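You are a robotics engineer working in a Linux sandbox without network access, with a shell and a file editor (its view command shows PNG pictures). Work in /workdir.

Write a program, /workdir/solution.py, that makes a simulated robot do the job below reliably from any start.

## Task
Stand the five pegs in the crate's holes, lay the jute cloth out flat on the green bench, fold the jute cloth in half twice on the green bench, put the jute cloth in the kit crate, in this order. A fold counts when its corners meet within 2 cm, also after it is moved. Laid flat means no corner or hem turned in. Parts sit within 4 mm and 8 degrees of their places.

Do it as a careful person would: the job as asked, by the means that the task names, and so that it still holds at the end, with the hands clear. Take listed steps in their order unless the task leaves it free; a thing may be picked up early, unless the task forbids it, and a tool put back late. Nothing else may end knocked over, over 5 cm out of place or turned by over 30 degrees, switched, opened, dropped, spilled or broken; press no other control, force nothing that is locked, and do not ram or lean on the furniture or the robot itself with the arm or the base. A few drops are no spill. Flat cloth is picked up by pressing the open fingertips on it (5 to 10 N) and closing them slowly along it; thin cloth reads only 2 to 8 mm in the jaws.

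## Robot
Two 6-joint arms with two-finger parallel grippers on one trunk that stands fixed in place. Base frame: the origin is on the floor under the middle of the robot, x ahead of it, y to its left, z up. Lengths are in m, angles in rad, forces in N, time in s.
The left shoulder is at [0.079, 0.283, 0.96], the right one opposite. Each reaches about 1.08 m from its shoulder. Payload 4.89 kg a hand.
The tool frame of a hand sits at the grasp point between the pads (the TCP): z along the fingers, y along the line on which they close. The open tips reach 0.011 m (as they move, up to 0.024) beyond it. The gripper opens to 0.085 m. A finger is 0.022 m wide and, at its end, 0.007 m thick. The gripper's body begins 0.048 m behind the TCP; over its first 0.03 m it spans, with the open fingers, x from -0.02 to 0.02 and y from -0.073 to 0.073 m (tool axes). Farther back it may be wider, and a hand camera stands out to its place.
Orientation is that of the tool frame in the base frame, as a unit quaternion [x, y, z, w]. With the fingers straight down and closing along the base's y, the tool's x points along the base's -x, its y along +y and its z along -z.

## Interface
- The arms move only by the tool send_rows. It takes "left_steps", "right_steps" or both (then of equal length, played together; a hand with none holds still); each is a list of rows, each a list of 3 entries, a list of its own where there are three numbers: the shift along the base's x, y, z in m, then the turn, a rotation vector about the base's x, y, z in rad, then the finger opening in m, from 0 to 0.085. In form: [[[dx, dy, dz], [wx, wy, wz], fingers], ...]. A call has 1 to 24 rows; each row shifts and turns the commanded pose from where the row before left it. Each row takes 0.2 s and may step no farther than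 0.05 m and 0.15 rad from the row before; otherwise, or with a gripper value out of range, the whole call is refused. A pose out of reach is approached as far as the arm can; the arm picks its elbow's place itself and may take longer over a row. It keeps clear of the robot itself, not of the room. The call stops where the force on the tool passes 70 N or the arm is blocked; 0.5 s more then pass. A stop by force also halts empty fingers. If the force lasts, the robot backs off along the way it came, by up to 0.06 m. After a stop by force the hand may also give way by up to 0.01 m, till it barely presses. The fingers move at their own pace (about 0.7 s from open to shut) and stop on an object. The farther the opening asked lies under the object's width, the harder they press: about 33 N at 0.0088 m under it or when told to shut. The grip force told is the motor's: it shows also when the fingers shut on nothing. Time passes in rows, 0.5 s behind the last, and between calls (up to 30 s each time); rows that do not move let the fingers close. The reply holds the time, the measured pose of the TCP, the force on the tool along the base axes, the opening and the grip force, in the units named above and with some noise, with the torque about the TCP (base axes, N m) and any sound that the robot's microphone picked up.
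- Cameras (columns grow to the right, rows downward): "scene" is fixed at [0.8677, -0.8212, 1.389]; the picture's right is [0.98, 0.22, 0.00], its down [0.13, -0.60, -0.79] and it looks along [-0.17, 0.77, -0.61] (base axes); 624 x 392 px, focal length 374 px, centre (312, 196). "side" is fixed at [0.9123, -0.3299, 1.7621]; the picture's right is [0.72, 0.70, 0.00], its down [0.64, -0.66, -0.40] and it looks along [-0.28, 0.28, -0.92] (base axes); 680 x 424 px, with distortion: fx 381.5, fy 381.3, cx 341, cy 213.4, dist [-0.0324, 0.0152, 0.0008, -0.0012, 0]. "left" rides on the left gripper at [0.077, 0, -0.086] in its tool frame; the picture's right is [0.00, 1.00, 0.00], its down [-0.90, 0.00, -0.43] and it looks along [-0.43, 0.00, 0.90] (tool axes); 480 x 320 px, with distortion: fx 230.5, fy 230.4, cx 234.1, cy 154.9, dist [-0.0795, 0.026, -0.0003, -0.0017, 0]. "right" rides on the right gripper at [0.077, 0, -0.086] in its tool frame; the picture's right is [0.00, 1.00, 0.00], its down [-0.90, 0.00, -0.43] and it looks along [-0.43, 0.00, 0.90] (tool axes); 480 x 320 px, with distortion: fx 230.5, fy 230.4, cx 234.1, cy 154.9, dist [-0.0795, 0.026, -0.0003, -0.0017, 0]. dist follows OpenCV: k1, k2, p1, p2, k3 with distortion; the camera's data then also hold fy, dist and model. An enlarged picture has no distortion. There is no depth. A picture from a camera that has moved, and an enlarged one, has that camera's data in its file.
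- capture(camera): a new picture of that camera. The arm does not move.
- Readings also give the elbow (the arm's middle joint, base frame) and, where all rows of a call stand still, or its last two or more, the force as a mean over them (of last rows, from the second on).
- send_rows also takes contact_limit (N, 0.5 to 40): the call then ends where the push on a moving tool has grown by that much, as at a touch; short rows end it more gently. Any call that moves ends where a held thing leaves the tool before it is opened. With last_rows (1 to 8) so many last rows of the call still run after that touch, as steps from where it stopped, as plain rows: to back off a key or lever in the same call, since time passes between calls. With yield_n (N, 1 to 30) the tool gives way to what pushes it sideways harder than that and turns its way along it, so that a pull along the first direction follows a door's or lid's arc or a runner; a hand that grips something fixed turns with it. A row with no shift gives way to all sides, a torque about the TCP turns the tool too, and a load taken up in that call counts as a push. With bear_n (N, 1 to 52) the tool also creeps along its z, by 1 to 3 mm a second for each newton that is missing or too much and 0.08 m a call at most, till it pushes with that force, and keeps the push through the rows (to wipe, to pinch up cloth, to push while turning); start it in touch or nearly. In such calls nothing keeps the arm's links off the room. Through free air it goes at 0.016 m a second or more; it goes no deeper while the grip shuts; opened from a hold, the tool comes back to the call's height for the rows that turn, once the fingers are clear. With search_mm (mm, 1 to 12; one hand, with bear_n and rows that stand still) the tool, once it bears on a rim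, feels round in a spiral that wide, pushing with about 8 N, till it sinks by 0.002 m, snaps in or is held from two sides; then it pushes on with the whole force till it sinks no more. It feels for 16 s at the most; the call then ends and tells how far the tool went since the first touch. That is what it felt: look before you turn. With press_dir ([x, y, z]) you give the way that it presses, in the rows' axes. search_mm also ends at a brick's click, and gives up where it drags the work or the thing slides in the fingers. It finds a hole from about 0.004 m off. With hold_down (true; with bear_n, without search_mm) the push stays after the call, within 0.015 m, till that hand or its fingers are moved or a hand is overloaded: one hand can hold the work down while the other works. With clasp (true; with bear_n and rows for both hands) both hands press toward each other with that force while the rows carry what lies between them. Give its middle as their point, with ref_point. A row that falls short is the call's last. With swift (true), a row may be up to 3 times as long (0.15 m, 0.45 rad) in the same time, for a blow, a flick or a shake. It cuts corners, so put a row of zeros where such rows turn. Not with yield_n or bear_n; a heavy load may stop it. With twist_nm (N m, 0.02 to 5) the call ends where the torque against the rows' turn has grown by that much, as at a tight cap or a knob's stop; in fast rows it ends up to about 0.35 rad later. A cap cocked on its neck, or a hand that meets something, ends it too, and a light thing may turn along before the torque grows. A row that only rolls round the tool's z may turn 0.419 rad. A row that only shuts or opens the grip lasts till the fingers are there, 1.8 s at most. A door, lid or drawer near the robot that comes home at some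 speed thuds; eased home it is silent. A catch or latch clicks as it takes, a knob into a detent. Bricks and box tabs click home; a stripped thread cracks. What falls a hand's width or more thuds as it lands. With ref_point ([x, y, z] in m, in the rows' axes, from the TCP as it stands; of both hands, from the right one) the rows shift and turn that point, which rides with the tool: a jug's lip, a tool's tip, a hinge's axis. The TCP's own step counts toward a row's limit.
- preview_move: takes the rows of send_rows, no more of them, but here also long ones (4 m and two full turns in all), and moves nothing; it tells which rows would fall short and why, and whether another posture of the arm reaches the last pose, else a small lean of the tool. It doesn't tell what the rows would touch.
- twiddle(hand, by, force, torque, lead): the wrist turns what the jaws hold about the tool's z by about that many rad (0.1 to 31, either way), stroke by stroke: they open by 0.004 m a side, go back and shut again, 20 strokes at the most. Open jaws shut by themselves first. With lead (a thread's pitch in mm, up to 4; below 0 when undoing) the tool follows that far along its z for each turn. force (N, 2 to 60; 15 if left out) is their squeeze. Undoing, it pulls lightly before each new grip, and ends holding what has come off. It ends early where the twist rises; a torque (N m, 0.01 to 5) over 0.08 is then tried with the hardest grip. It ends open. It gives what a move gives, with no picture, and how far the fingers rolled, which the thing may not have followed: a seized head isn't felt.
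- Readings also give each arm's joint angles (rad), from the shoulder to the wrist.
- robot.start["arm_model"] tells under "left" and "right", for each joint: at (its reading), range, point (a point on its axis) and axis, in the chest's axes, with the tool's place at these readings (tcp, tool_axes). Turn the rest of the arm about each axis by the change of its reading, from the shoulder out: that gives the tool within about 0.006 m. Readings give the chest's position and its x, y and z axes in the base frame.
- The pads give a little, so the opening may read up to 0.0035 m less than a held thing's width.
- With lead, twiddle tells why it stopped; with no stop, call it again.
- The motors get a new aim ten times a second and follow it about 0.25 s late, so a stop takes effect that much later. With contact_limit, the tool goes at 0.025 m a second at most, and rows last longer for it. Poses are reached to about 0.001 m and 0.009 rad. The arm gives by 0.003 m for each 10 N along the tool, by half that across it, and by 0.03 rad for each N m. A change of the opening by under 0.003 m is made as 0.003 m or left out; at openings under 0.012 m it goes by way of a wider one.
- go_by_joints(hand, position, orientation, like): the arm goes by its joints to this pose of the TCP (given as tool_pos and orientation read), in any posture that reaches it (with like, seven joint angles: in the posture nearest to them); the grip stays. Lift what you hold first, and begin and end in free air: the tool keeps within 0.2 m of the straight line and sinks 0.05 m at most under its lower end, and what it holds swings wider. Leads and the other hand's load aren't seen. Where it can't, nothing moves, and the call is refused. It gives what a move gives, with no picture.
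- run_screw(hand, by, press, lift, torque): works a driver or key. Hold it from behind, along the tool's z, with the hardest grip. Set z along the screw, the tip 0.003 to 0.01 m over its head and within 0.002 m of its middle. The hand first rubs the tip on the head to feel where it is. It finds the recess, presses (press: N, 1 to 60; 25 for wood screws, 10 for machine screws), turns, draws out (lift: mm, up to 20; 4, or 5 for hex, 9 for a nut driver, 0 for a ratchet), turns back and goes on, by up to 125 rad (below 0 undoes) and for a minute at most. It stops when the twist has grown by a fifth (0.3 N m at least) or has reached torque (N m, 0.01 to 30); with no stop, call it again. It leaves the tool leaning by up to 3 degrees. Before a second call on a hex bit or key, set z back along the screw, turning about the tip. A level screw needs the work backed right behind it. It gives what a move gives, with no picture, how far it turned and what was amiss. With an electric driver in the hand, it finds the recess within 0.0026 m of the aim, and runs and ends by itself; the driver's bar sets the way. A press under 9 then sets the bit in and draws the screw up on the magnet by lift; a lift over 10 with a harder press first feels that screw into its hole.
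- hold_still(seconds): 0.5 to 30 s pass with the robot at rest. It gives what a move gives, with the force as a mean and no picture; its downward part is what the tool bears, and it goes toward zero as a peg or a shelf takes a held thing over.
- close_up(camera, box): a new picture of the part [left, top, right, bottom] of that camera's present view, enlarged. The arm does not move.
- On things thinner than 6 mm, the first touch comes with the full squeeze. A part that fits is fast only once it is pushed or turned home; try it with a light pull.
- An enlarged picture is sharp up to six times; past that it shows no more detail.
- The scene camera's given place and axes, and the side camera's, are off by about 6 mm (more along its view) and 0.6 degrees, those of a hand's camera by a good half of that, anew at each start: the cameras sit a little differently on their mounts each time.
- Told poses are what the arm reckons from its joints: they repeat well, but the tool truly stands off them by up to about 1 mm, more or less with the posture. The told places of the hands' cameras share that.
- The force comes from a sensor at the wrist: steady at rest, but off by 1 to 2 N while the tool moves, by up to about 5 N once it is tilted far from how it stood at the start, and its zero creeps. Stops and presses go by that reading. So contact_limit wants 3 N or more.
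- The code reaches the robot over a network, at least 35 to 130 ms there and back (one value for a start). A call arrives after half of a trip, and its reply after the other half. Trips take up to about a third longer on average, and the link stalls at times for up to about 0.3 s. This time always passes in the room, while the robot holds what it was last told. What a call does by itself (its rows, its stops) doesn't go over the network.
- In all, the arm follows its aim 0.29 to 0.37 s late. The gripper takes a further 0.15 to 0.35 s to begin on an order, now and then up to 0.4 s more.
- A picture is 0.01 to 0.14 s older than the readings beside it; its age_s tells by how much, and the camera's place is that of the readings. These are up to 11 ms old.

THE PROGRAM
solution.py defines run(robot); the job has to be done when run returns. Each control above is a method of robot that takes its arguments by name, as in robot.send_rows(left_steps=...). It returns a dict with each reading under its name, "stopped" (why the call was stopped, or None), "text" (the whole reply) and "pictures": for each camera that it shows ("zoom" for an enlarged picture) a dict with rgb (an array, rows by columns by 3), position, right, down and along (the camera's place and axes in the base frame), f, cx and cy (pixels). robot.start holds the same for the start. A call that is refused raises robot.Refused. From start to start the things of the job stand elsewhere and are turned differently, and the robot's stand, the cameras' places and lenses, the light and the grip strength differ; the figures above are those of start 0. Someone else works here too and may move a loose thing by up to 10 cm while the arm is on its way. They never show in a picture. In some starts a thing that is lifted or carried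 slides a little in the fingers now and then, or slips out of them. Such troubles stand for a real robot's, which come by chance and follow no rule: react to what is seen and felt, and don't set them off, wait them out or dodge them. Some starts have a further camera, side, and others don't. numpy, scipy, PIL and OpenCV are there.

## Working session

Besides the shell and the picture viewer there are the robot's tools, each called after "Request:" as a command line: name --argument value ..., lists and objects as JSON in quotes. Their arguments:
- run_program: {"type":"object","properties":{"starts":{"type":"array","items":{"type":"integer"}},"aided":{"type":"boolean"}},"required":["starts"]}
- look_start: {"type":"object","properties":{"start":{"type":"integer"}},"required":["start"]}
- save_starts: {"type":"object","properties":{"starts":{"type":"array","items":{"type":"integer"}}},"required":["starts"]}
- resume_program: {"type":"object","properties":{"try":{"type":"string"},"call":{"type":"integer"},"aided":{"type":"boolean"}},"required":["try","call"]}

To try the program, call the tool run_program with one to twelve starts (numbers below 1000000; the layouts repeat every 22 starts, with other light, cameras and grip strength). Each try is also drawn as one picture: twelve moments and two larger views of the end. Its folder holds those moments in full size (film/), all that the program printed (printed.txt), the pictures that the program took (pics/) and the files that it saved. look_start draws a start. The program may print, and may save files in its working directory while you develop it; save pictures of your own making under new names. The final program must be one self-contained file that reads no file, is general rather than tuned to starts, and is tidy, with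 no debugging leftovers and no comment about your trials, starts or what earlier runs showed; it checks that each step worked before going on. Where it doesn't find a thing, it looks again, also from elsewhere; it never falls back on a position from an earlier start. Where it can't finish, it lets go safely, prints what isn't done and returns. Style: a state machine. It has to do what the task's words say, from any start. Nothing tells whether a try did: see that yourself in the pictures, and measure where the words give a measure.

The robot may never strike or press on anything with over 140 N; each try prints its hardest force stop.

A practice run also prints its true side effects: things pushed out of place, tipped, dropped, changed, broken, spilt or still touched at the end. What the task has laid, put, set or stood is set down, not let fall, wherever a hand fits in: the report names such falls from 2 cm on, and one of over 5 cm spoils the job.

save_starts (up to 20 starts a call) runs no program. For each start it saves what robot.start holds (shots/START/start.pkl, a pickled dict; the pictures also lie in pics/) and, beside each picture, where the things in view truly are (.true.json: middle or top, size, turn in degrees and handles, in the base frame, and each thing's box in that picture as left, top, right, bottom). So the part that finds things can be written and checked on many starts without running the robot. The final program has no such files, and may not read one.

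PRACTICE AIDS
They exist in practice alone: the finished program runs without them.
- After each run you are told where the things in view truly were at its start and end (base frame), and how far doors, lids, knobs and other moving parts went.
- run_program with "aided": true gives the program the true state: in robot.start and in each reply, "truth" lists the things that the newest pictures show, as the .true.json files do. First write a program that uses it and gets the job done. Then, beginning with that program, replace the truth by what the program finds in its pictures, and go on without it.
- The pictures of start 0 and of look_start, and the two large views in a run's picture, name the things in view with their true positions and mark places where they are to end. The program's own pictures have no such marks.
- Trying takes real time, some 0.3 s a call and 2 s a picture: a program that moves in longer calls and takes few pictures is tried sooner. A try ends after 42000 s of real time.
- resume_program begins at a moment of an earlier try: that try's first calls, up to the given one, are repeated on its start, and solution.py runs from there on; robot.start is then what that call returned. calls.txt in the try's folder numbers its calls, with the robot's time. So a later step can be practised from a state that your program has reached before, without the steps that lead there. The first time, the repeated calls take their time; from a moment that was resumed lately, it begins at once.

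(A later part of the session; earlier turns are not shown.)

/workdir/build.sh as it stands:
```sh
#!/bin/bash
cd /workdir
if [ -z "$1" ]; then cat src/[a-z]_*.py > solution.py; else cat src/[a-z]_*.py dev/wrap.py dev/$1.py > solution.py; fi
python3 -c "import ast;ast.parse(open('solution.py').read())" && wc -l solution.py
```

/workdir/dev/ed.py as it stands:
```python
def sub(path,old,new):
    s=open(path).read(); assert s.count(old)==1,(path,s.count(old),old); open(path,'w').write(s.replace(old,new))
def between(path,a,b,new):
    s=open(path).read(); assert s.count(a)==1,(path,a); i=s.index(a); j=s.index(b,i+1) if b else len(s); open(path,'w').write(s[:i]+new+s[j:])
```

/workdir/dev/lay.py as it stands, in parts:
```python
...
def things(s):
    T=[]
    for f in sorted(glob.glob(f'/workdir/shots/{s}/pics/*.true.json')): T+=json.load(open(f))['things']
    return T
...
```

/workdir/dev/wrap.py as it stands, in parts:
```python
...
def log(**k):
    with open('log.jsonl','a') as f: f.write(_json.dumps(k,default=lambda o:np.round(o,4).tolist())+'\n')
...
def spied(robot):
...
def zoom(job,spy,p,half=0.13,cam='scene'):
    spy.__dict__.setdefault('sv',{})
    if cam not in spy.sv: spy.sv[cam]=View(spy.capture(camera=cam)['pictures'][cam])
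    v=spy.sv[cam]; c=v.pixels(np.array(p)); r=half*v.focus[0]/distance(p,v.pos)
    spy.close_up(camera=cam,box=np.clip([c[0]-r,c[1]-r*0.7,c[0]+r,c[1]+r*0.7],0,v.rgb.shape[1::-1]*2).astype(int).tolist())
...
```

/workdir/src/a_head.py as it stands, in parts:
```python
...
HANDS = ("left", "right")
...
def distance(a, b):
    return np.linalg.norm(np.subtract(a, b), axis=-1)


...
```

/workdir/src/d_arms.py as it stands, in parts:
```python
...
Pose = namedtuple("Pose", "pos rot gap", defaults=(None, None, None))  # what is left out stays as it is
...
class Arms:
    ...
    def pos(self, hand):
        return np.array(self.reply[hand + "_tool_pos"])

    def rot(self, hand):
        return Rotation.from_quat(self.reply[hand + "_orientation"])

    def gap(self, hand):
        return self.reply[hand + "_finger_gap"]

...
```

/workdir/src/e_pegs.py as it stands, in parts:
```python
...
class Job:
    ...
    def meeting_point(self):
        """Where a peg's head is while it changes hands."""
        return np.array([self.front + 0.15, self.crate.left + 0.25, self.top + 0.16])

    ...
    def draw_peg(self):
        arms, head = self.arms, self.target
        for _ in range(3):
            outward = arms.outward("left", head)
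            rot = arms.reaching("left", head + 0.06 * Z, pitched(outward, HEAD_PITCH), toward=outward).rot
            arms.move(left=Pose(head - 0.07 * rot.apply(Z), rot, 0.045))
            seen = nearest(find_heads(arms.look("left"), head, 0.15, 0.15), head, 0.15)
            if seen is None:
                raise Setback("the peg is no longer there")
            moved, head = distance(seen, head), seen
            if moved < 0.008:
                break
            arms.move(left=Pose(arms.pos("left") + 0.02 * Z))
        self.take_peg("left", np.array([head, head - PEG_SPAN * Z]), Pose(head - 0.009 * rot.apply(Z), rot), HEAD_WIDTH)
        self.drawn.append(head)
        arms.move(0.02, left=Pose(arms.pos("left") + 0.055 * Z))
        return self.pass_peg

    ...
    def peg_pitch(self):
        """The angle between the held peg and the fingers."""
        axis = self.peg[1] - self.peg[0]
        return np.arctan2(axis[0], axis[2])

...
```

```bash
cd /workdir && cat > dev/slides.py <<'E'
import json,glob,sys,numpy as np,collections
H=collections.Counter(); D=collections.Counter(); S=collections.Counter()
for f in sorted(glob.glob('runs/*/log.jsonl')):
    if int(f[5:8])<int(sys.argv[1]): continue
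    pr=open(f[:-9]+'printed.txt').read()
    if 'FAULT' in pr or 'DROP' in pr: continue
    L=[json.loads(l) for l in open(f)]; zs=[]; ds=[]; ss=[]
    for i,j in enumerate(L):
        if 'setback' in j: continue
        t=[q for q in j.get('pegs',[]) if q[2]>0.81]
        if j.get('tag')=='draw_peg' and t: ds.append(round(t[0][2]*1000))
        if j.get('tag')=='pass_peg' and t: zs.append(round(t[0][2]*1000)); first=True
        if j.get('tag')=='see_peg' and t and first: ss.append(round(t[0][2]*1000)); first=False
    H.update(zs); D.update(ds); S.update(ss)
    if zs and ss and (min(zs)<849 or min(ds)<850 or min(ss)<855): print(f[5:-10],ds,zs,ss)
print(sorted(D.items())); print(sorted(H.items())); print(sorted(S.items()))
E
python3 dev/slides.py 22
```

```text
023_start0 [853, 853, 853, 853, 853] [851, 852, 851, 851, 851] [856, 854, 857, 853, 857]
023_start45 [853, 853, 853, 853, 852] [853, 850, 849, 851, 851] [856, 856, 857, 851, 856]
023_start52 [853, 853, 853, 853, 854] [852, 852, 850, 851, 852] [855, 855, 856, 854, 855]
023_start55 [853, 853, 850, 853, 853] [851, 851, 848, 851, 852] [855, 855, 856, 857, 857]
027_start74 [853, 853, 853, 854, 847] [851, 851, 851, 846, 845] [858, 858, 855, 857, 858]
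027_start75 [853, 853, 853, 853, 852] [851, 851, 852, 851, 853] [856, 854, 856, 855, 856]
034_start67 [853, 853, 853, 853, 853] [851, 852, 851, 852, 853] [854, 856, 855, 856, 855]
040_start61 [853, 853, 853, 853, 853] [852, 853, 851, 851, 852] [856, 856, 851, 855, 856]
040_start86 [853, 853, 853, 852, 853] [851, 851, 851, 853, 852] [855, 856, 854, 856, 856]
051_start74 [853, 853, 852, 853, 853] [851, 852, 853, 851, 848] [855, 857, 857, 856, 856]
060_start61 [853, 853, 853, 853, 853] [852, 853, 852, 851, 853] [855, 856, 853, 857, 856]
064_start72 [853, 853, 853, 853, 853] [852, 851, 851, 852, 853] [857, 855, 855, 857, 853]
064_start75 [853, 853, 853, 853, 853] [852, 852, 852, 852, 852] [855, 855, 856, 854, 856]
067_start108 [853, 852, 853, 853, 853] [852, 852, 851, 851, 852] [856, 856, 856, 856, 854]
072_start61 [853, 854, 853, 853, 853] [851, 852, 852, 853, 851] [854, 856, 856, 856, 856]
079_start108 [853, 844, 853, 852, 853] [852, 842, 851, 976] [857, 855, 855, 851]
079_start61 [853, 853, 853, 852, 853] [852, 851, 852, 851, 980] [856, 856, 857, 858, 853]
[(844, 1), (847, 1), (850, 1), (851, 2), (852, 60), (853, 529), (854, 17)]
[(842, 1), (845, 1), (846, 1), (848, 2), (849, 3), (850, 12), (851, 252), (852, 255), (853, 80), (854, 1), (976, 1), (980, 1)]
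[(851, 3), (853, 4), (854, 8), (855, 64), (856, 189), (857, 218), (858, 108), (859, 16)]
```

```bash
cd /workdir && python3 - <<'E'
import sys; sys.path.insert(0,'dev')
from ed import sub,between
sub('src/e_pegs.py','''        """Where a peg's head is while it changes hands."""
        return np.array([self.front + 0.15,''','''        """Where a peg's head is while it changes hands, well away from the bench's edge."""
        return np.array([self.front + 0.21,''')
sub('src/e_pegs.py','Pose(head - 0.009 * rot.apply(Z), rot)','Pose(head - 0.004 * rot.apply(Z), rot)')
E
cat > dev/r_pegs4.py <<'E'
def run(robot):
    job,spy=spied(robot); A=job.arms
    feel=A.feel; cg=A.confirm_grip; n=[0]
    def f(hand,goal,step,force):
        F0=[A.reply[h+'_ft_force'] for h in HANDS]
        r=feel(hand,goal,step,force)
        log(tag='feel',t=spy.clock,n=spy.n,hand=hand,r=r,force=force,short=distance(A.pos(hand),goal.pos),dF=np.array([A.reply[h+'_ft_force'] for h in HANDS])-F0,pegs=[[*t['centre'],t['tilt']] for t in spy.things('ground peg')])
        job.F0=F0
        return r
    def g(hand,a,b):
        if hand=='right':
            log(tag='closed',t=spy.clock,n=spy.n,gaps=[A.gap(h) for h in HANDS],dF=np.array([A.reply[h+'_ft_force'] for h in HANDS])-job.F0,pitch=job.peg_pitch())
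            n[0]+=1
            if n[0] in(1,5): zoom(job,spy,job.meeting_point()-0.02*Z,0.08)
        cg(hand,a,b)
    A.feel=f; A.confirm_grip=g
    job.judge_cloth=lambda:None
    job.run()
E
./build.sh r_pegs4
```

```text
1284 solution.py
```

Request:
run_program --starts '[1,8,16]' --aided true

```text
start 1: the program ran to its end; ended at 285 s after 196 calls; force stops 0; side effects: none; picture: runs/080_start1/film.png
truly, at the start (base frame, m): ground peg middle [0.729, 0.13, 0.798], turned -68.0 degrees; ground peg middle [0.744, 0.188, 0.798], turned -68.0 degrees; ground peg middle [0.796, 0.157, 0.798], turned -68.0 degrees; ground peg middle [0.811, 0.215, 0.798], turned -68.0 degrees; ground peg middle [0.863, 0.184, 0.798], turned -68.0 degrees; jute cloth middle [0.834, -0.111, 0.743], its own corners [[0.655, 0.008, 0.741], [0.742, -0.325, 0.742], [0.747, -0.22, 0.742], [0.814, -0.041, 0.744]], 56% lying open; green bench top [0.91, -0.11, 0.74], turned -90.0 degrees; kit crate top [0.889, -0.47, 0.745], turned -90.0 degrees
truly, at the end (base frame, m): ground peg middle [0.722, -0.566, 0.798], turned 135.0 degrees; ground peg middle [0.721, -0.422, 0.798], turned 132.0 degrees; ground peg middle [0.724, -0.518, 0.798], turned 134.0 degrees; ground peg middle [0.723, -0.375, 0.798], turned 129.0 degrees; ground peg middle [0.724, -0.47, 0.798], turned 131.0 degrees; jute cloth middle [0.834, -0.111, 0.743], its own corners [[0.655, 0.008, 0.741], [0.742, -0.325, 0.742], [0.747, -0.22, 0.742], [0.814, -0.041, 0.744]], 56% lying open; green bench top [0.91, -0.11, 0.74], turned -90.0 degrees; kit crate top [0.884, -0.47, 0.745], turned -90.0 degrees; kit crate middle [0.865, -0.47, 0.76], turned -90.0 degrees; peg block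 middle [0.787, 0.182, 0.757], turned -68.0 degrees
pass_peg: a place is out of reach
pass_peg: a place is out of reach
pass_peg: a place is out of reach
pass_peg: a place is out of reach
pass_peg: a place is out of reach
Not done: lay the cloth flat; fold it once; fold it twice; put it in the crate

start 8: the program ran to its end; ended at 250 s after 166 calls; force stops 0; side effects: none; picture: runs/080_start8/film.png
truly, at the start (base frame, m): ground peg middle [0.704, 0.307, 0.798], turned -78.0 degrees; ground peg middle [0.729, 0.361, 0.798], turned -78.0 degrees; ground peg middle [0.774, 0.322, 0.798], turned -78.0 degrees; ground peg middle [0.799, 0.377, 0.798], turned -78.0 degrees; ground peg middle [0.844, 0.337, 0.798], turned -78.0 degrees; jute cloth middle [0.816, 0.126, 0.743], its own corners [[0.658, 0.272, 0.741], [0.693, -0.07, 0.742], [0.714, 0.032, 0.742], [0.806, 0.196, 0.743]], 55% lying open; green bench top [0.86, 0.09, 0.74], turned -90.0 degrees; kit crate top [0.839, -0.27, 0.745], turned -90.0 degrees; peg block middle [0.77, 0.348, 0.757], turned -78.0 degrees; kit crate middle [0.82, -0.27, 0.76], turned -90.0 degrees
truly, at the end (base frame, m): ground peg middle [0.677, -0.318, 0.798], turned 111.0 degrees; ground peg middle [0.677, -0.223, 0.798], turned 104.0 degrees; ground peg middle [0.677, -0.367, 0.798], turned 108.0 degrees; ground peg middle [0.677, -0.174, 0.798], turned 105.0 degrees; ground peg middle [0.677, -0.271, 0.798], turned 105.0 degrees; jute cloth middle [0.816, 0.126, 0.743], its own corners [[0.658, 0.272, 0.741], [0.693, -0.07, 0.742], [0.714, 0.032, 0.742], [0.806, 0.196, 0.743]], 55% lying open; green bench top [0.86, 0.09, 0.74], turned -90.0 degrees; kit crate top [0.838, -0.27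, 0.745], turned -90.0 degrees; kit crate middle [0.818, -0.271, 0.76], turned -90.0 degrees; peg block middle [0.77, 0.348, 0.757], turned -78.0 degrees
Not done: lay the cloth flat; fold it once; fold it twice; put it in the crate

start 16: the program ran to its end; ended at 230 s after 166 calls; force stops 0; side effects: none; picture: runs/080_start16/film.png
truly, at the start (base frame, m): ground peg middle [0.802, 0.238, 0.798], turned -88.0 degrees; ground peg middle [0.836, 0.287, 0.798], turned -88.0 degrees; ground peg middle [0.874, 0.241, 0.798], turned -88.0 degrees; ground peg middle [0.908, 0.29, 0.798], turned -88.0 degrees; ground peg middle [0.946, 0.244, 0.798], turned -88.0 degrees; jute cloth middle [0.839, -0.001, 0.743], its own corners [[0.734, 0.187, 0.741], [0.658, -0.149, 0.742], [0.712, -0.057, 0.742], [0.854, 0.068, 0.743]], 56% lying open; green bench top [0.86, -0.01, 0.74], turned -90.0 degrees; kit crate top [0.839, -0.37, 0.745], turned -90.0 degrees; kit crate middle [0.82, -0.37, 0.76], turned -90.0 degrees
truly, at the end (base frame, m): ground peg middle [0.673, -0.466, 0.798], turned 106.0 degrees; ground peg middle [0.673, -0.322, 0.798], turned 103.0 degrees; ground peg middle [0.676, -0.418, 0.798], turned 105.0 degrees; ground peg middle [0.673, -0.274, 0.798], turned 103.0 degrees; ground peg middle [0.673, -0.37, 0.798], turned 105.0 degrees; jute cloth middle [0.839, -0.001, 0.743], its own corners [[0.734, 0.187, 0.741], [0.658, -0.149, 0.742], [0.712, -0.057, 0.742], [0.854, 0.068, 0.743]], 56% lying open; green bench top [0.86, -0.01, 0.74], turned -90.0 degrees; kit crate top [0.836, -0.369, 0.745], turned -90.0 degrees; kit crate middle [0.817, -0.37, 0.76], turned -90.0 degrees; peg block middle [0.875,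 0.268, 0.757], turned -88.0 degrees
Not done: lay the cloth flat; fold it once; fold it twice; put it in the crate
```

```bash
cd /workdir && cat > dev/ho.py <<'E'
import json,glob,sys,numpy as np
np.set_printoptions(suppress=True,precision=1,linewidth=200)
for f in sorted(glob.glob(f'runs/{sys.argv[1]}_*/log.jsonl')):
    print(f); s=''
    for l in open(f):
        j=json.loads(l)
        if j.get('tag')=='feel': s+=f" {j['hand'][0]}{j['force']}:{int(j['r'])} {j['short']*1000:.1f}"+(f" F{np.linalg.norm(j['dF'],axis=1)}" if j['force']==8 and j['hand']=='right' else '')
        if j.get('tag')=='closed': s+=f" closed {np.array(j['gaps'])*1000} F{np.linalg.norm(j['dF'],axis=1)} p{j['pitch']:.2f}"
        if j.get('tag')=='see_peg': s+=' t'+str([q[3] for q in j['pegs'] if q[2]>0.81])
        if j.get('tag')=='set_peg': print(s,j['crate']); s=''
E
python3 dev/ho.py 080; cat dev/zn.sh; ls runs/080_start1/pics | grep zoom
```

```text
runs/080_start1/log.jsonl
 l8:0 0.8 r8:0 0.6 F[0.4 0.2] closed [22.7  9. ] F[3.4 3.7] p0.30 t[0] t[1] r4:1 9.7 t[1] r5:1 3.1 [0.869, -0.47, 0.76, -90.0]
 l8:0 1.2 r8:0 1.1 F[0.8 1. ] closed [23.  9.] F[4.9 4.7] p0.30 t[1] t[1] r4:1 9.7 t[1] r5:1 3.2 [0.868, -0.47, 0.76, -90.0]
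 l8:0 1.4 r8:0 0.8 F[0.2 0.5] closed [23.  9.] F[3.1 2.5] p0.30 t[0] t[1] r4:1 9.5 t[1] r5:1 3.3 [0.867, -0.47, 0.76, -90.0]
 l8:0 0.9 r8:0 0.7 F[0.5 0.7] closed [23.  9.] F[2.5 3.1] p0.30 t[0] t[1] r4:1 9.8 t[1] r5:1 3.1 [0.866, -0.47, 0.76, -90.0]
 l8:0 0.5 r8:0 0.6 F[0.2 0.6] closed [23.   9.3] F[3.3 3.6] p0.30 t[1] t[1] r4:1 9.3 t[1] r5:1 3.1 [0.865, -0.47, 0.76, -90.0]
runs/080_start16/log.jsonl
 l8:0 0.5 r8:0 0.8 F[0.6 0.6] closed [22.7  9. ] F[4.3 3.3] p0.30 t[0] t[1] r4:1 9.9 t[1] r5:1 3.2 [0.82, -0.37, 0.76, -90.0]
 l8:0 0.8 r8:0 0.3 F[0.4 0.4] closed [22.7  9. ] F[4.4 3.6] p0.30 t[0] t[0] r4:1 9.3 t[1] r5:1 3.2 [0.819, -0.37, 0.76, -90.0]
 l8:0 0.3 r8:0 0.7 F[0.6 0.8] closed [23.  9.] F[2.9 3. ] p0.30 t[0] t[0] r4:1 9.5 t[1] r5:1 2.9 [0.818, -0.37, 0.76, -90.0]
 l8:0 0.6 r8:0 0.4 F[0.2 0.1] closed [23.  9.] F[3.1 3.4] p0.30 t[1] t[1] r4:1 9.4 t[1] r5:1 3.2 [0.817, -0.37, 0.76, -90.0]
 l8:0 0.4 r8:0 0.9 F[0.5 0.2] closed [23.  9.] F[3.6 3.4] p0.31 t[0] t[0] r4:1 9.5 t[1] r5:1 2.9 [0.817, -0.37, 0.76, -90.0]
runs/080_start8/log.jsonl
 l8:0 0.6 r8:0 1.4 F[0.3 0.8] closed [23.2  8.8] F[2.5 3.3] p0.30 t[1] t[1] r4:1 10.6 t[2] r5:1 3.2 [0.82, -0.27, 0.76, -90.0]
 l8:0 1.0 r8:0 0.5 F[1.6 1.5] closed [23.2  9.2] F[4.8 5. ] p0.30 t[1] t[1] r4:1 11.1 t[2] r5:1 2.9 [0.819, -0.27, 0.76, -90.0]
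 l8:0 0.5 r8:0 0.8 F[0.3 0.8] closed [23.2  8.8] F[2.6 3.4] p0.30 t[0] t[1] r4:1 10.8 t[0] r5:0 1.2 [0.819, -0.27, 0.76, -90.0]
 l8:0 0.3 r8:0 0.8 F[0.4 0.9] closed [23.2  8.8] F[2.6 2.8] p0.30 t[1] t[1] r4:1 12.8 t[2] r5:1 3.0 [0.819, -0.27, 0.76, -90.0]
 l8:0 0.5 r8:0 0.4 F[0.1 0.9] closed [22.8  8.8] F[3.3 2.7] p0.30 t[0] t[0] r4:1 11.0 t[0] r5:1 3.2 [0.818, -0.271, 0.76, -90.0]
#!/bin/bash
# zn.sh run index cols : montage of the index-th zoom of each start
cd /workdir; python3 - "$@" <<'PY'
import sys,glob,cv2,numpy as np,os
run,idx,cols=sys.argv[1],int(sys.argv[2]),int(sys.argv[3]); res=[]
for d in sorted(glob.glob(f'runs/{run}*')):
    f=sorted(glob.glob(d+'/pics/*zoom.png'))
    if len(f)<=max(idx,-idx-1): continue
    i=cv2.resize(cv2.imread(f[idx]),(420,294),interpolation=cv2.INTER_AREA); cv2.putText(i,os.path.basename(d),(3,14),0,0.5,(0,0,255),1); res.append(i)
while len(res)%cols: res.append(np.zeros_like(res[0]))
cv2.imwrite('/tmp/m.png',np.vstack([np.hstack(res[i:i+cols]) for i in range(0,len(res),cols)]))
PY
040_zoom.json
040_zoom.png
206_zoom.json
206_zoom.png
```

```bash
cd /workdir && grep -m1 -B3 "out of reach" runs/080_start1/log.jsonl | cut -c1-420; python3 - <<'E'
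import glob,cv2,numpy as np
f=sorted(glob.glob('runs/080_*/pics/*zoom.png'))
r=[cv2.resize(cv2.imread(x),(500,350),interpolation=cv2.INTER_AREA) for x in f]
cv2.imwrite('pics/ho.png',(np.vstack([np.hstack(r[0::2]),np.hstack(r[1::2])])/255.)**0.6*255)
E
```

```text
{"tag": "draw_peg", "t": 26.6, "n": 27, "gaps": [0.023, 0.0851], "C": [[0.655, 0.008, 0.741], [0.742, -0.325, 0.742], [0.747, -0.22, 0.742], [0.814, -0.041, 0.744]], "Q": [[0.872, 0.063, 0.744], [0.655, 0.008, 0.741], [0.742, -0.325, 0.742], [0.946, -0.27, 0.746]], "open": 0.56, "crate": [0.87, -0.47, 0.76, -90.0], "pegs": [[0.729, 0.131, 0.853, 3], [0.744, 0.188, 0.798, 3], [0.796, 0.157, 0.798, 3], [0.811, 0.215, 0
{"tag": "feel", "t": 35.2, "n": 31, "hand": "right", "r": false, "force": 8, "short": 0.0005507157096542888, "dF": [[0.0, -0.2, 0.4], [-0.1, -0.1, -0.2]], "pegs": [[0.849, -0.099, 0.852, 3], [0.744, 0.188, 0.798, 3], [0.796, 0.157, 0.798, 3], [0.811, 0.215, 0.798, 3], [0.863, 0.184, 0.798, 3]]}
{"tag": "closed", "t": 36.7, "n": 32, "gaps": [0.0227, 0.009], "dF": [[2.9, 1.3, 1.3], [-3.4, -1.5, 0.0]], "pitch": 0.300131569263768}
{"t": 39.3, "n": 36, "odd": ["left hand out of reach, approached as far as the arm can: row 2 (row 2: joint 3 at its end (1 is at the shoulder); short by 0.011 m and 0.0 rad)"]}[ WARN:0@0.109] global loadsave.cpp:1063 imwrite_ Unsupported depth image for selected encoder is fallbacked to CV_8U.
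```

View /workdir/pics/ho.png

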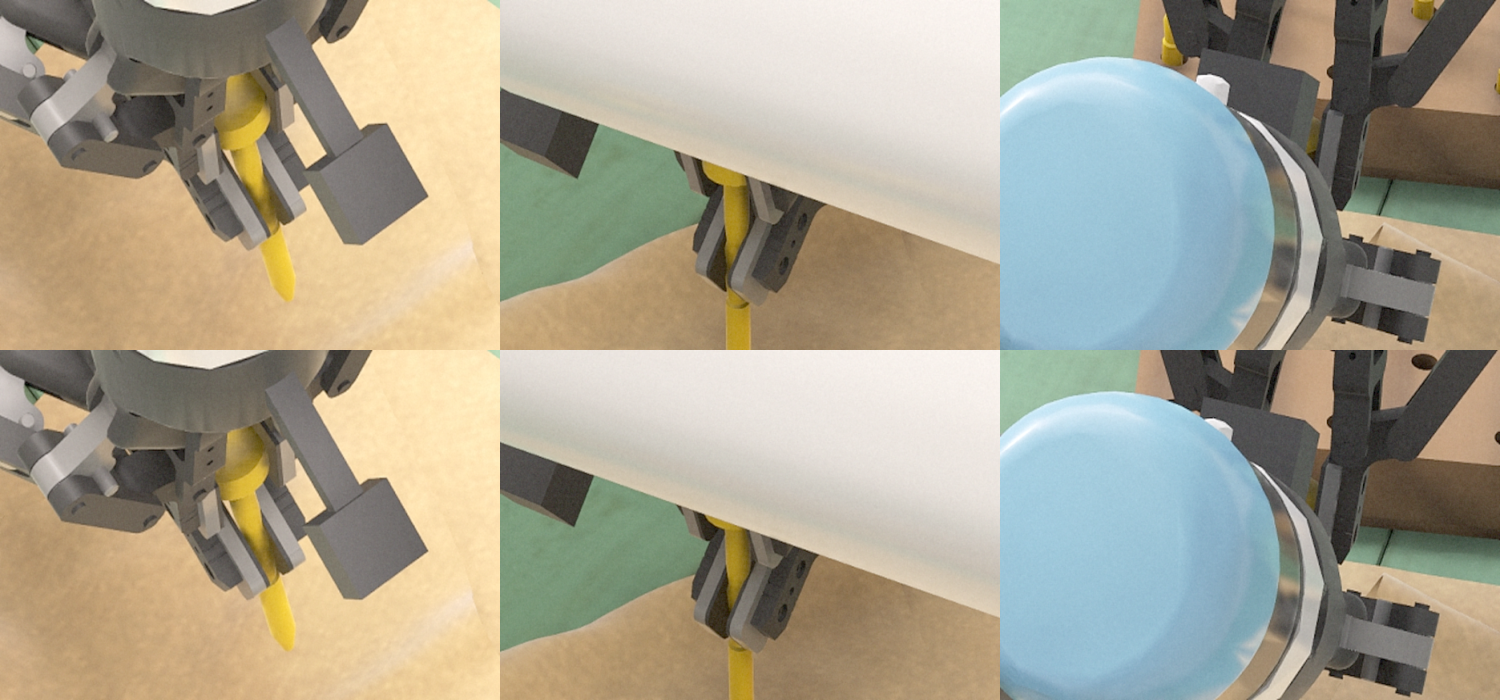

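```bash
cd /workdir && cat build.sh && ls src && cat src/e_pegs.py
```

```text
#!/bin/bash
cd /workdir
if [ -z "$1" ]; then cat src/[a-z]_*.py > solution.py; else cat src/[a-z]_*.py dev/wrap.py dev/$1.py > solution.py; fi
python3 -c "import ast;ast.parse(open('solution.py').read())" && wc -l solution.py
a_head.py
b_view.py
c_see.py
d_arms.py
e_pegs.py
f_cloth.py
g_run.py

# ---------------------------------------------------------------- the job

class Job:
    """A state machine: each state is a method that does one step and returns the next state."""

    def __init__(self, robot):
        self.arms = Arms(robot)
        self.top = self.front = self.crate = None  # the bench's height, its front edge's x, the crate
        self.free = []  # numbers of the empty holes
        self.block_spot = None  # where standing pegs were last seen
        self.drawn = []  # where the heads of the drawn pegs stood
        self.target = None  # the peg to take next: its head, or head and tip of a fallen one
        self.peg = None  # head and tip of the held peg in the tool frame
        self.cloth = None  # the points that the cloth covered at the last look
        self.folds = -1  # how often the cloth has been folded since it lay flat
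        self.empty_crate = None  # a view of the crate just before the cloth goes in
        self.fumbles = 0  # failed tries with the present peg
        self.done = 0  # how many of the STEPS are done

    # ---- getting to know the place

    def survey(self):
        self.calibrate()
        self.find_crate()
        guess = self.crate.rail[0] - 0.08
        for _ in range(4):
            camera = np.array([guess + 0.03, self.crate.left, self.top])
            self.arms.move(right=Pose(camera + (0.04, 0, 0.2), lean(upright(0), X, -0.35)))
            edge = find_front(self.arms.look("right"), camera)
            if edge is not None and 0 < camera[0] - edge < 0.07:
                self.front = edge
                return self.choose_peg
            guess = guess - 0.1 if edge is None else edge
        raise Setback("the bench's front edge is not in sight")

    def calibrate(self):
        """Learns how each hand's camera sits and how the bench looks in it, from three pictures."""
        arms, shots = self.arms, {hand: [] for hand in HANDS}
        height = max(arms.pos(hand)[2] for hand in HANDS)
        for x, y in ((0.66, 0.36), (0.74, 0.3), (0.68, 0.26)):
            arms.move(**{hand: Pose(np.array([x, SIDE[hand] * y, height]), upright(0), FULL_GAP) for hand in HANDS})
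            for hand in HANDS:
                shots[hand].append(arms.capture(hand))
        for hand, pictures in shots.items():
            arms.cameras[hand] = mount_error(pictures, arms.pos(hand), arms.rot(hand)), bench_green(pictures)

    def find_crate(self):
        """Finds the empty holes; the height of their rail, and so of the bench, follows from their spacing."""
        arms = self.arms
        height = arms.pos("right")[2]
        for x, y in ((0.68, -0.26), (0.68, -0.48), (0.8, -0.36), (0.58, -0.36), (0.72, -0.1)):
            arms.move(right=arms.reaching("right", (x, y, height), upright(0), FULL_GAP))
            holes = self.measure_row(0.35)
            if holes is not None:
                arms.move(right=self.over_rail(holes.mean(0)))
                holes = self.measure_row(arms.look("right").pos[2] - holes[0, 2])
            if holes is not None:
                self.crate, self.top = Crate(holes), holes[0, 2] - RAIL_HEIGHT
                return
        raise Setback("the crate is not in sight")

    def measure_row(self, depth):
        view = self.arms.look("right")
        row = find_row(find_holes(view, view.pos + (0.1, 0, -depth), 0.2, 0.35), 0.35, 0.003)
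        if row is None:
            return None
        return view.pos + (row - view.pos) * HOLE_PITCH / distance(row[0], row[1])

    def over_rail(self, rail):
        return self.arms.reaching("right", rail + (0.04, 0, 0.19), upright(0),
                                  None if self.arms.holds("right") else FULL_GAP)

    def read_crate(self):
        """Looks where the crate stands now and which of its holes are empty; returns the view."""
        rail = self.crate.rail
        for shift in (0 * X, 0.06 * Z - 0.04 * X, 0.06 * Z + 0.08 * Y, 0.06 * Z - 0.08 * Y):
            self.arms.move(right=self.over_rail(rail + shift))
            view = self.arms.look("right")
            holes = find_holes(view, rail, 0.2, 0.3)
            heads = [at(head, rail[2]) for head in find_heads(view, at(rail, self.top + HEAD_HEIGHT), 0.2, 0.3)]
            row = find_row(holes + heads, 0.11, PEG_LEAN)
            if row is not None:
                break
        else:
            raise Setback("the crate is not in sight")
        seen = [nearest(holes, place, PEG_LEAN) for place in row]
        self.free = [k for k, place in enumerate(row) if nearest(heads, place, PEG_LEAN) is None]
        if distance(row, self.crate.holes).max() > PEG_LEAN:
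            self.crate = Crate(row)
        if self.free:
            self.crate = Crate(self.crate.holes + np.mean([seen[k] - self.crate.holes[k] for k in self.free], axis=0))
        return view

    # ---- pegs

    def meeting_point(self):
        """Where a peg's head is while it changes hands, well away from the bench's edge."""
        return np.array([self.front + 0.21, self.crate.left + 0.25, self.top + 0.16])

    def choose_peg(self):
        self.read_crate()
        if not self.free:
            self.done = 1
            return self.judge_cloth
        meeting = self.meeting_point()
        spots = [meeting + (dx, dy, 0) for dx, dy in ((0, 0.28), (0.15, 0.28), (0, 0.45), (0.1, 0.12))]
        for spot in ([] if self.block_spot is None else [self.block_spot]) + spots:
            heads = self.see_standing(spot)
            if heads:
                self.block_spot = np.mean(heads, axis=0)
                self.target = min(heads, key=lambda head: distance(head, meeting))
                return self.draw_peg
        return self.find_fallen

    def see_standing(self, spot):
        """The heads of the pegs that stand near spot: unlike lying ones, they show at one place from two sides."""
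        arms, sights = self.arms, []
        for shift in (0.035 * Y, -0.035 * Y):
            arms.move(left=arms.reaching("left", at(spot + shift, self.top + 0.3), upright(0), FULL_GAP))
            sights.append(find_heads(arms.look("left"), at(spot, self.top + HEAD_HEIGHT), 0.25, 0.25))
        return [head for head in sights[1]
                if nearest(sights[0], head, 0.007) is not None and not self.crate.covers(head, 0.02)]

    def draw_peg(self):
        arms, head = self.arms, self.target
        for _ in range(3):
            outward = arms.outward("left", head)
            rot = arms.reaching("left", head + 0.06 * Z, pitched(outward, HEAD_PITCH), toward=outward).rot
            arms.move(left=Pose(head - 0.07 * rot.apply(Z), rot, 0.045))
            seen = nearest(find_heads(arms.look("left"), head, 0.15, 0.15), head, 0.15)
            if seen is None:
                raise Setback("the peg is no longer there")
            moved, head = distance(seen, head), seen
            if moved < 0.008:
                break
            arms.move(left=Pose(arms.pos("left") + 0.02 * Z))
        self.take_peg("left", np.array([head, head - PEG_SPAN * Z]), Pose(head - 0.004 * rot.apply(Z), rot), HEAD_WIDTH)
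        self.drawn.append(head)
        arms.move(0.02, left=Pose(arms.pos("left") + 0.055 * Z))
        return self.pass_peg

    def take_peg(self, hand, peg, grip, width):
        arms = self.arms
        if arms.feel(hand, grip, 0.01, 8):
            if distance(arms.pos(hand), grip.pos) > 0.006:
                raise Setback("something is in the way of the fingers")
            arms.follow({hand: [Pose(arms.pos(hand) + 0.002 * Z)]})
        arms.follow({hand: [Pose(gap=0)]})
        arms.confirm_grip(hand, width - 0.004, width + 0.003)
        self.peg = arms.to_tool(hand, peg) * (1, 0, 1)

    def peg_pitch(self):
        """The angle between the held peg and the fingers."""
        axis = self.peg[1] - self.peg[0]
        return np.arctan2(axis[0], axis[2])

    def pass_peg(self):
        """The flatter the hands have to lie for it, the higher they meet, which keeps the wrists off the bench."""
        arms, pitch = self.arms, min(self.peg_pitch(), (self.peg_pitch() + SHAFT_PITCH) / 2)
        head, rot = self.meeting_point() + 0.25 * max(pitch - 0.7, 0) * Z, pitched(-Y, pitch)
        offer = Pose(head - rot.apply(self.peg[0]), rot)
        peg = offer.pos + rot.apply(self.peg)
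        ready = shifted(self.shaft_grip(peg), 0.02 * Z - 0.09 * Y)
        arms.follow({"left": [offer, Pose(), Pose()], "right": [shifted(ready, 0.08 * Z), ready, Pose()]})
        peg = arms.to_base("left", self.peg)
        rays = [ray for ray in (find_tip(arms.look(hand), peg) for hand in HANDS) if ray is not None]
        peg = fit_peg(peg, (0.002, 0.008), tip_rays=rays)
        if arms.feel("right", self.shaft_grip(peg), 0.02, 8):
            raise Setback("the right hand met the peg")
        arms.follow({"right": [Pose(gap=0)]})
        arms.confirm_grip("right", 0.006, 0.012)
        self.peg = arms.to_tool("right", peg) * (1, 0, 1)
        arms.follow({"left": [Pose(gap=0.045)]})
        arms.move(left=Pose(arms.pos("left") - 0.06 * rot.apply(Z) + 0.02 * Z))
        return self.set_peg

    @staticmethod
    def shaft_grip(peg):
        axis = unit(peg[1] - peg[0])
        rot = pitched(Y, SHAFT_PITCH + np.arctan2(axis[1], -axis[2]))
        return Pose(peg[0] + SHAFT_GRIP * axis - 0.012 * rot.apply(Z), rot, 0.035)

    def peg_over(self, point):
        """The right hand's pose that has its peg upright with the tip at point."""
        rot = pitched(self.crate.along, self.peg_pitch())
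        return Pose(point - rot.apply(self.peg[1]), rot)

    def see_peg(self, view, tip_level=None):
        """Corrects the held peg by its tip in the picture; on the rail, a small offset is the camera's and no tilt."""
        peg = self.arms.to_base("right", self.peg)
        ray = find_tip(view, peg)
        if ray is None:
            raise Setback("the peg's tip is not where it should be")
        seen = fit_peg(peg, (0.003, 0.005), tip_rays=[ray], tip_level=tip_level)
        if tip_level is not None:
            seen[0] += at(np.clip(seen[1] - peg[1], -0.004, 0.004), 0)
        self.peg = self.arms.to_tool("right", seen)

    def sink_peg(self, hole):
        """Lowers the peg and returns whether it went in; one that has slid in the fingers is home early."""
        for _ in range(3):
            self.arms.feel("right", self.peg_over(hole - (HOLE_DEPTH + 0.003) * Z), 0.004, 5)
            depth = hole[2] - self.arms.to_base("right", self.peg[1])[2]
            if not 0.003 < depth < HOLE_DEPTH - 0.006:
                break
        return depth > HOLE_DEPTH / 2

    def set_peg(self):
        """Rests the tip on the rail beside the hole, where one picture shows just how far off it is, then sets it."""
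        arms, crate = self.arms, self.crate
        hole = crate.holes[self.free[0]]
        between_pegs = self.free != list(range(self.free[0], PEG_COUNT))
        open_side, lead = (-crate.along, 0.06) if between_pegs else (crate.across, 0.09)
        arms.move(right=self.peg_over(hole + lead * open_side + 0.025 * Z))
        for within in (0.012, 0.005):
            view = arms.look("right")
            self.see_peg(view)
            hole = nearest(find_holes(view, hole, 0.04, 0.04), hole, within)
            if hole is None:
                raise Setback("the hole is no longer there")
            beside = hole + 0.013 * open_side
            arms.move(0.025, right=self.peg_over(beside + 0.012 * Z))
        if not arms.feel("right", self.peg_over(beside - 0.008 * Z), 0.002, 4):
            raise Setback("the peg did not meet the rail")
        for _ in range(3):
            self.see_peg(arms.look("right"), hole[2])
            arms.follow({"right": [Pose(arms.pos("right") + 0.004 * Z), self.peg_over(hole + 0.004 * Z), Pose()]}, 0.01)
            if self.sink_peg(hole):
                break
        else:
            raise Setback("the peg does not go into the hole")
        arms.follow({"right": [Pose(gap=0.03)]})
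        back = arms.pos("right") - 0.05 * crate.along + 0.02 * Z
        arms.follow({"right": [Pose(back), Pose(back + 0.1 * Z)]}, (0.02, 0.045))
        self.fumbles = 0
        return self.choose_peg

    # ---- fallen pegs

    def standing_heads(self):
        return [at(hole, self.top + HEAD_HEIGHT) for k, hole in enumerate(self.crate.holes) if k not in self.free]

    def lying_pegs(self, view, middle, half):
        """What looks like a lying peg in that picture and is none of those that stand in the crate."""
        return [peg for peg in find_lying(view, middle, half, half)
                if all(distance(view.ray(peg[0])[1], view.ray(head)[1]) > 0.06 for head in self.standing_heads())]

    def find_fallen(self):
        arms = self.arms
        for dx, height in ((0.13, 0.25), (0.3, 0.25), (0.02, 0.18)):
            for hand, dy in (("left", 0.45), ("right", -0.1), ("left", 0.2), ("right", 0.08), ("left", 0.7),
                             ("right", -0.3)):
                spot = np.array([self.front + dx, self.crate.left + dy, self.top + HEAD_WIDTH / 2])
                arms.move(**self.resting() | {hand: arms.reaching(hand, spot + height * Z, upright(0), FULL_GAP)})
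                pegs = self.lying_pegs(arms.look(hand), spot, 0.3)
                if pegs:
                    self.target = pegs[0]
                    return self.pick_fallen
        raise Setback("no peg is in sight")

    def measure_fallen(self, hand):
        """Head and tip of the fallen peg, from several sides."""
        arms, peg, sights = self.arms, self.target, []
        middle = peg.mean(0)
        for dx, dy in ((0.04, 0.05), (0.04, -0.05), (-0.03, 0), (0.1, 0)):
            arms.move(**self.resting() | {hand: arms.reaching(hand, middle + (dx, dy, 0.15), upright(0), FULL_GAP)})
            view = arms.look(hand)
            seen = [found for found in self.lying_pegs(view, middle, 0.15) if distance(found, peg).max() < 0.05]
            sights += [[view.ray(end) for end in found] for found in seen[:1]]
            if len(sights) == 2:
                return fit_peg(peg, (0.02, 0.02), *zip(*sights))
        raise Setback("the fallen peg does not show clearly")

    def pick_fallen(self):
        """Takes the peg by its head where the left hand can; else moves it by its shaft to where it can."""
        arms = self.arms
        hand = "left" if self.target[:, 1].mean() > self.crate.left + 0.15 else "right"
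        peg = self.measure_fallen(hand)
        axis = unit(peg[1] - peg[0])
        yaw = heading(-axis)
        tries, self.fumbles = self.fumbles, self.fumbles + 1
        by_head = hand == "left" and abs(yaw) < 2.3 and tries == 0
        if by_head:
            spot, width = peg[0], HEAD_WIDTH
        else:
            spot, width = peg[0] + axis * (0.04, 0.04, 0.07, 0.022)[tries % 4], SHAFT_WIDTH
            if np.cos(yaw) * (-1) ** (tries // 2) < -0.6:
                yaw = heading(axis)
        yaw = np.clip(yaw, -2.6, 2.6)
        grip = arms.reaching(hand, spot - 0.008 * Z, upright(yaw), width + 0.018, arms.outward(hand, spot))
        arms.follow({hand: [shifted(grip, 0.15 * Z), shifted(grip, 0.11 * Z), Pose()]})
        self.take_peg(hand, peg, grip, width)
        self.fumbles = 0
        arms.follow({hand: [Pose(at(arms.pos(hand), self.top + 0.2)), Pose(rot=pitched(X, 0.4))]}, 0.025)
        if by_head:
            return self.pass_peg
        self.lay_peg(hand)
        return self.choose_peg

    def lay_peg(self, hand):
        """Lays the held peg down under the meeting point, its tip to the left."""
        arms, side = self.arms, np.sign(self.peg_pitch())
        rot = pitched(-side * Y, side * max(abs(self.peg_pitch()) - np.pi / 2, -0.8))
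        held = rot.apply(self.peg)
        low = Pose(at(self.meeting_point(), self.top) - at(held[0], held[:, 2].min()), rot)
        arms.follow({hand: [Pose(rot=upright(0)), shifted(low, 0.15 * Z), shifted(low, 0.05 * Z)]})
        arms.feel(hand, low, 0.005, 4)
        arms.follow({hand: [Pose(gap=0.04)]})
        arms.follow({hand: [Pose(arms.pos(hand) + 0.15 * Z)]})
```

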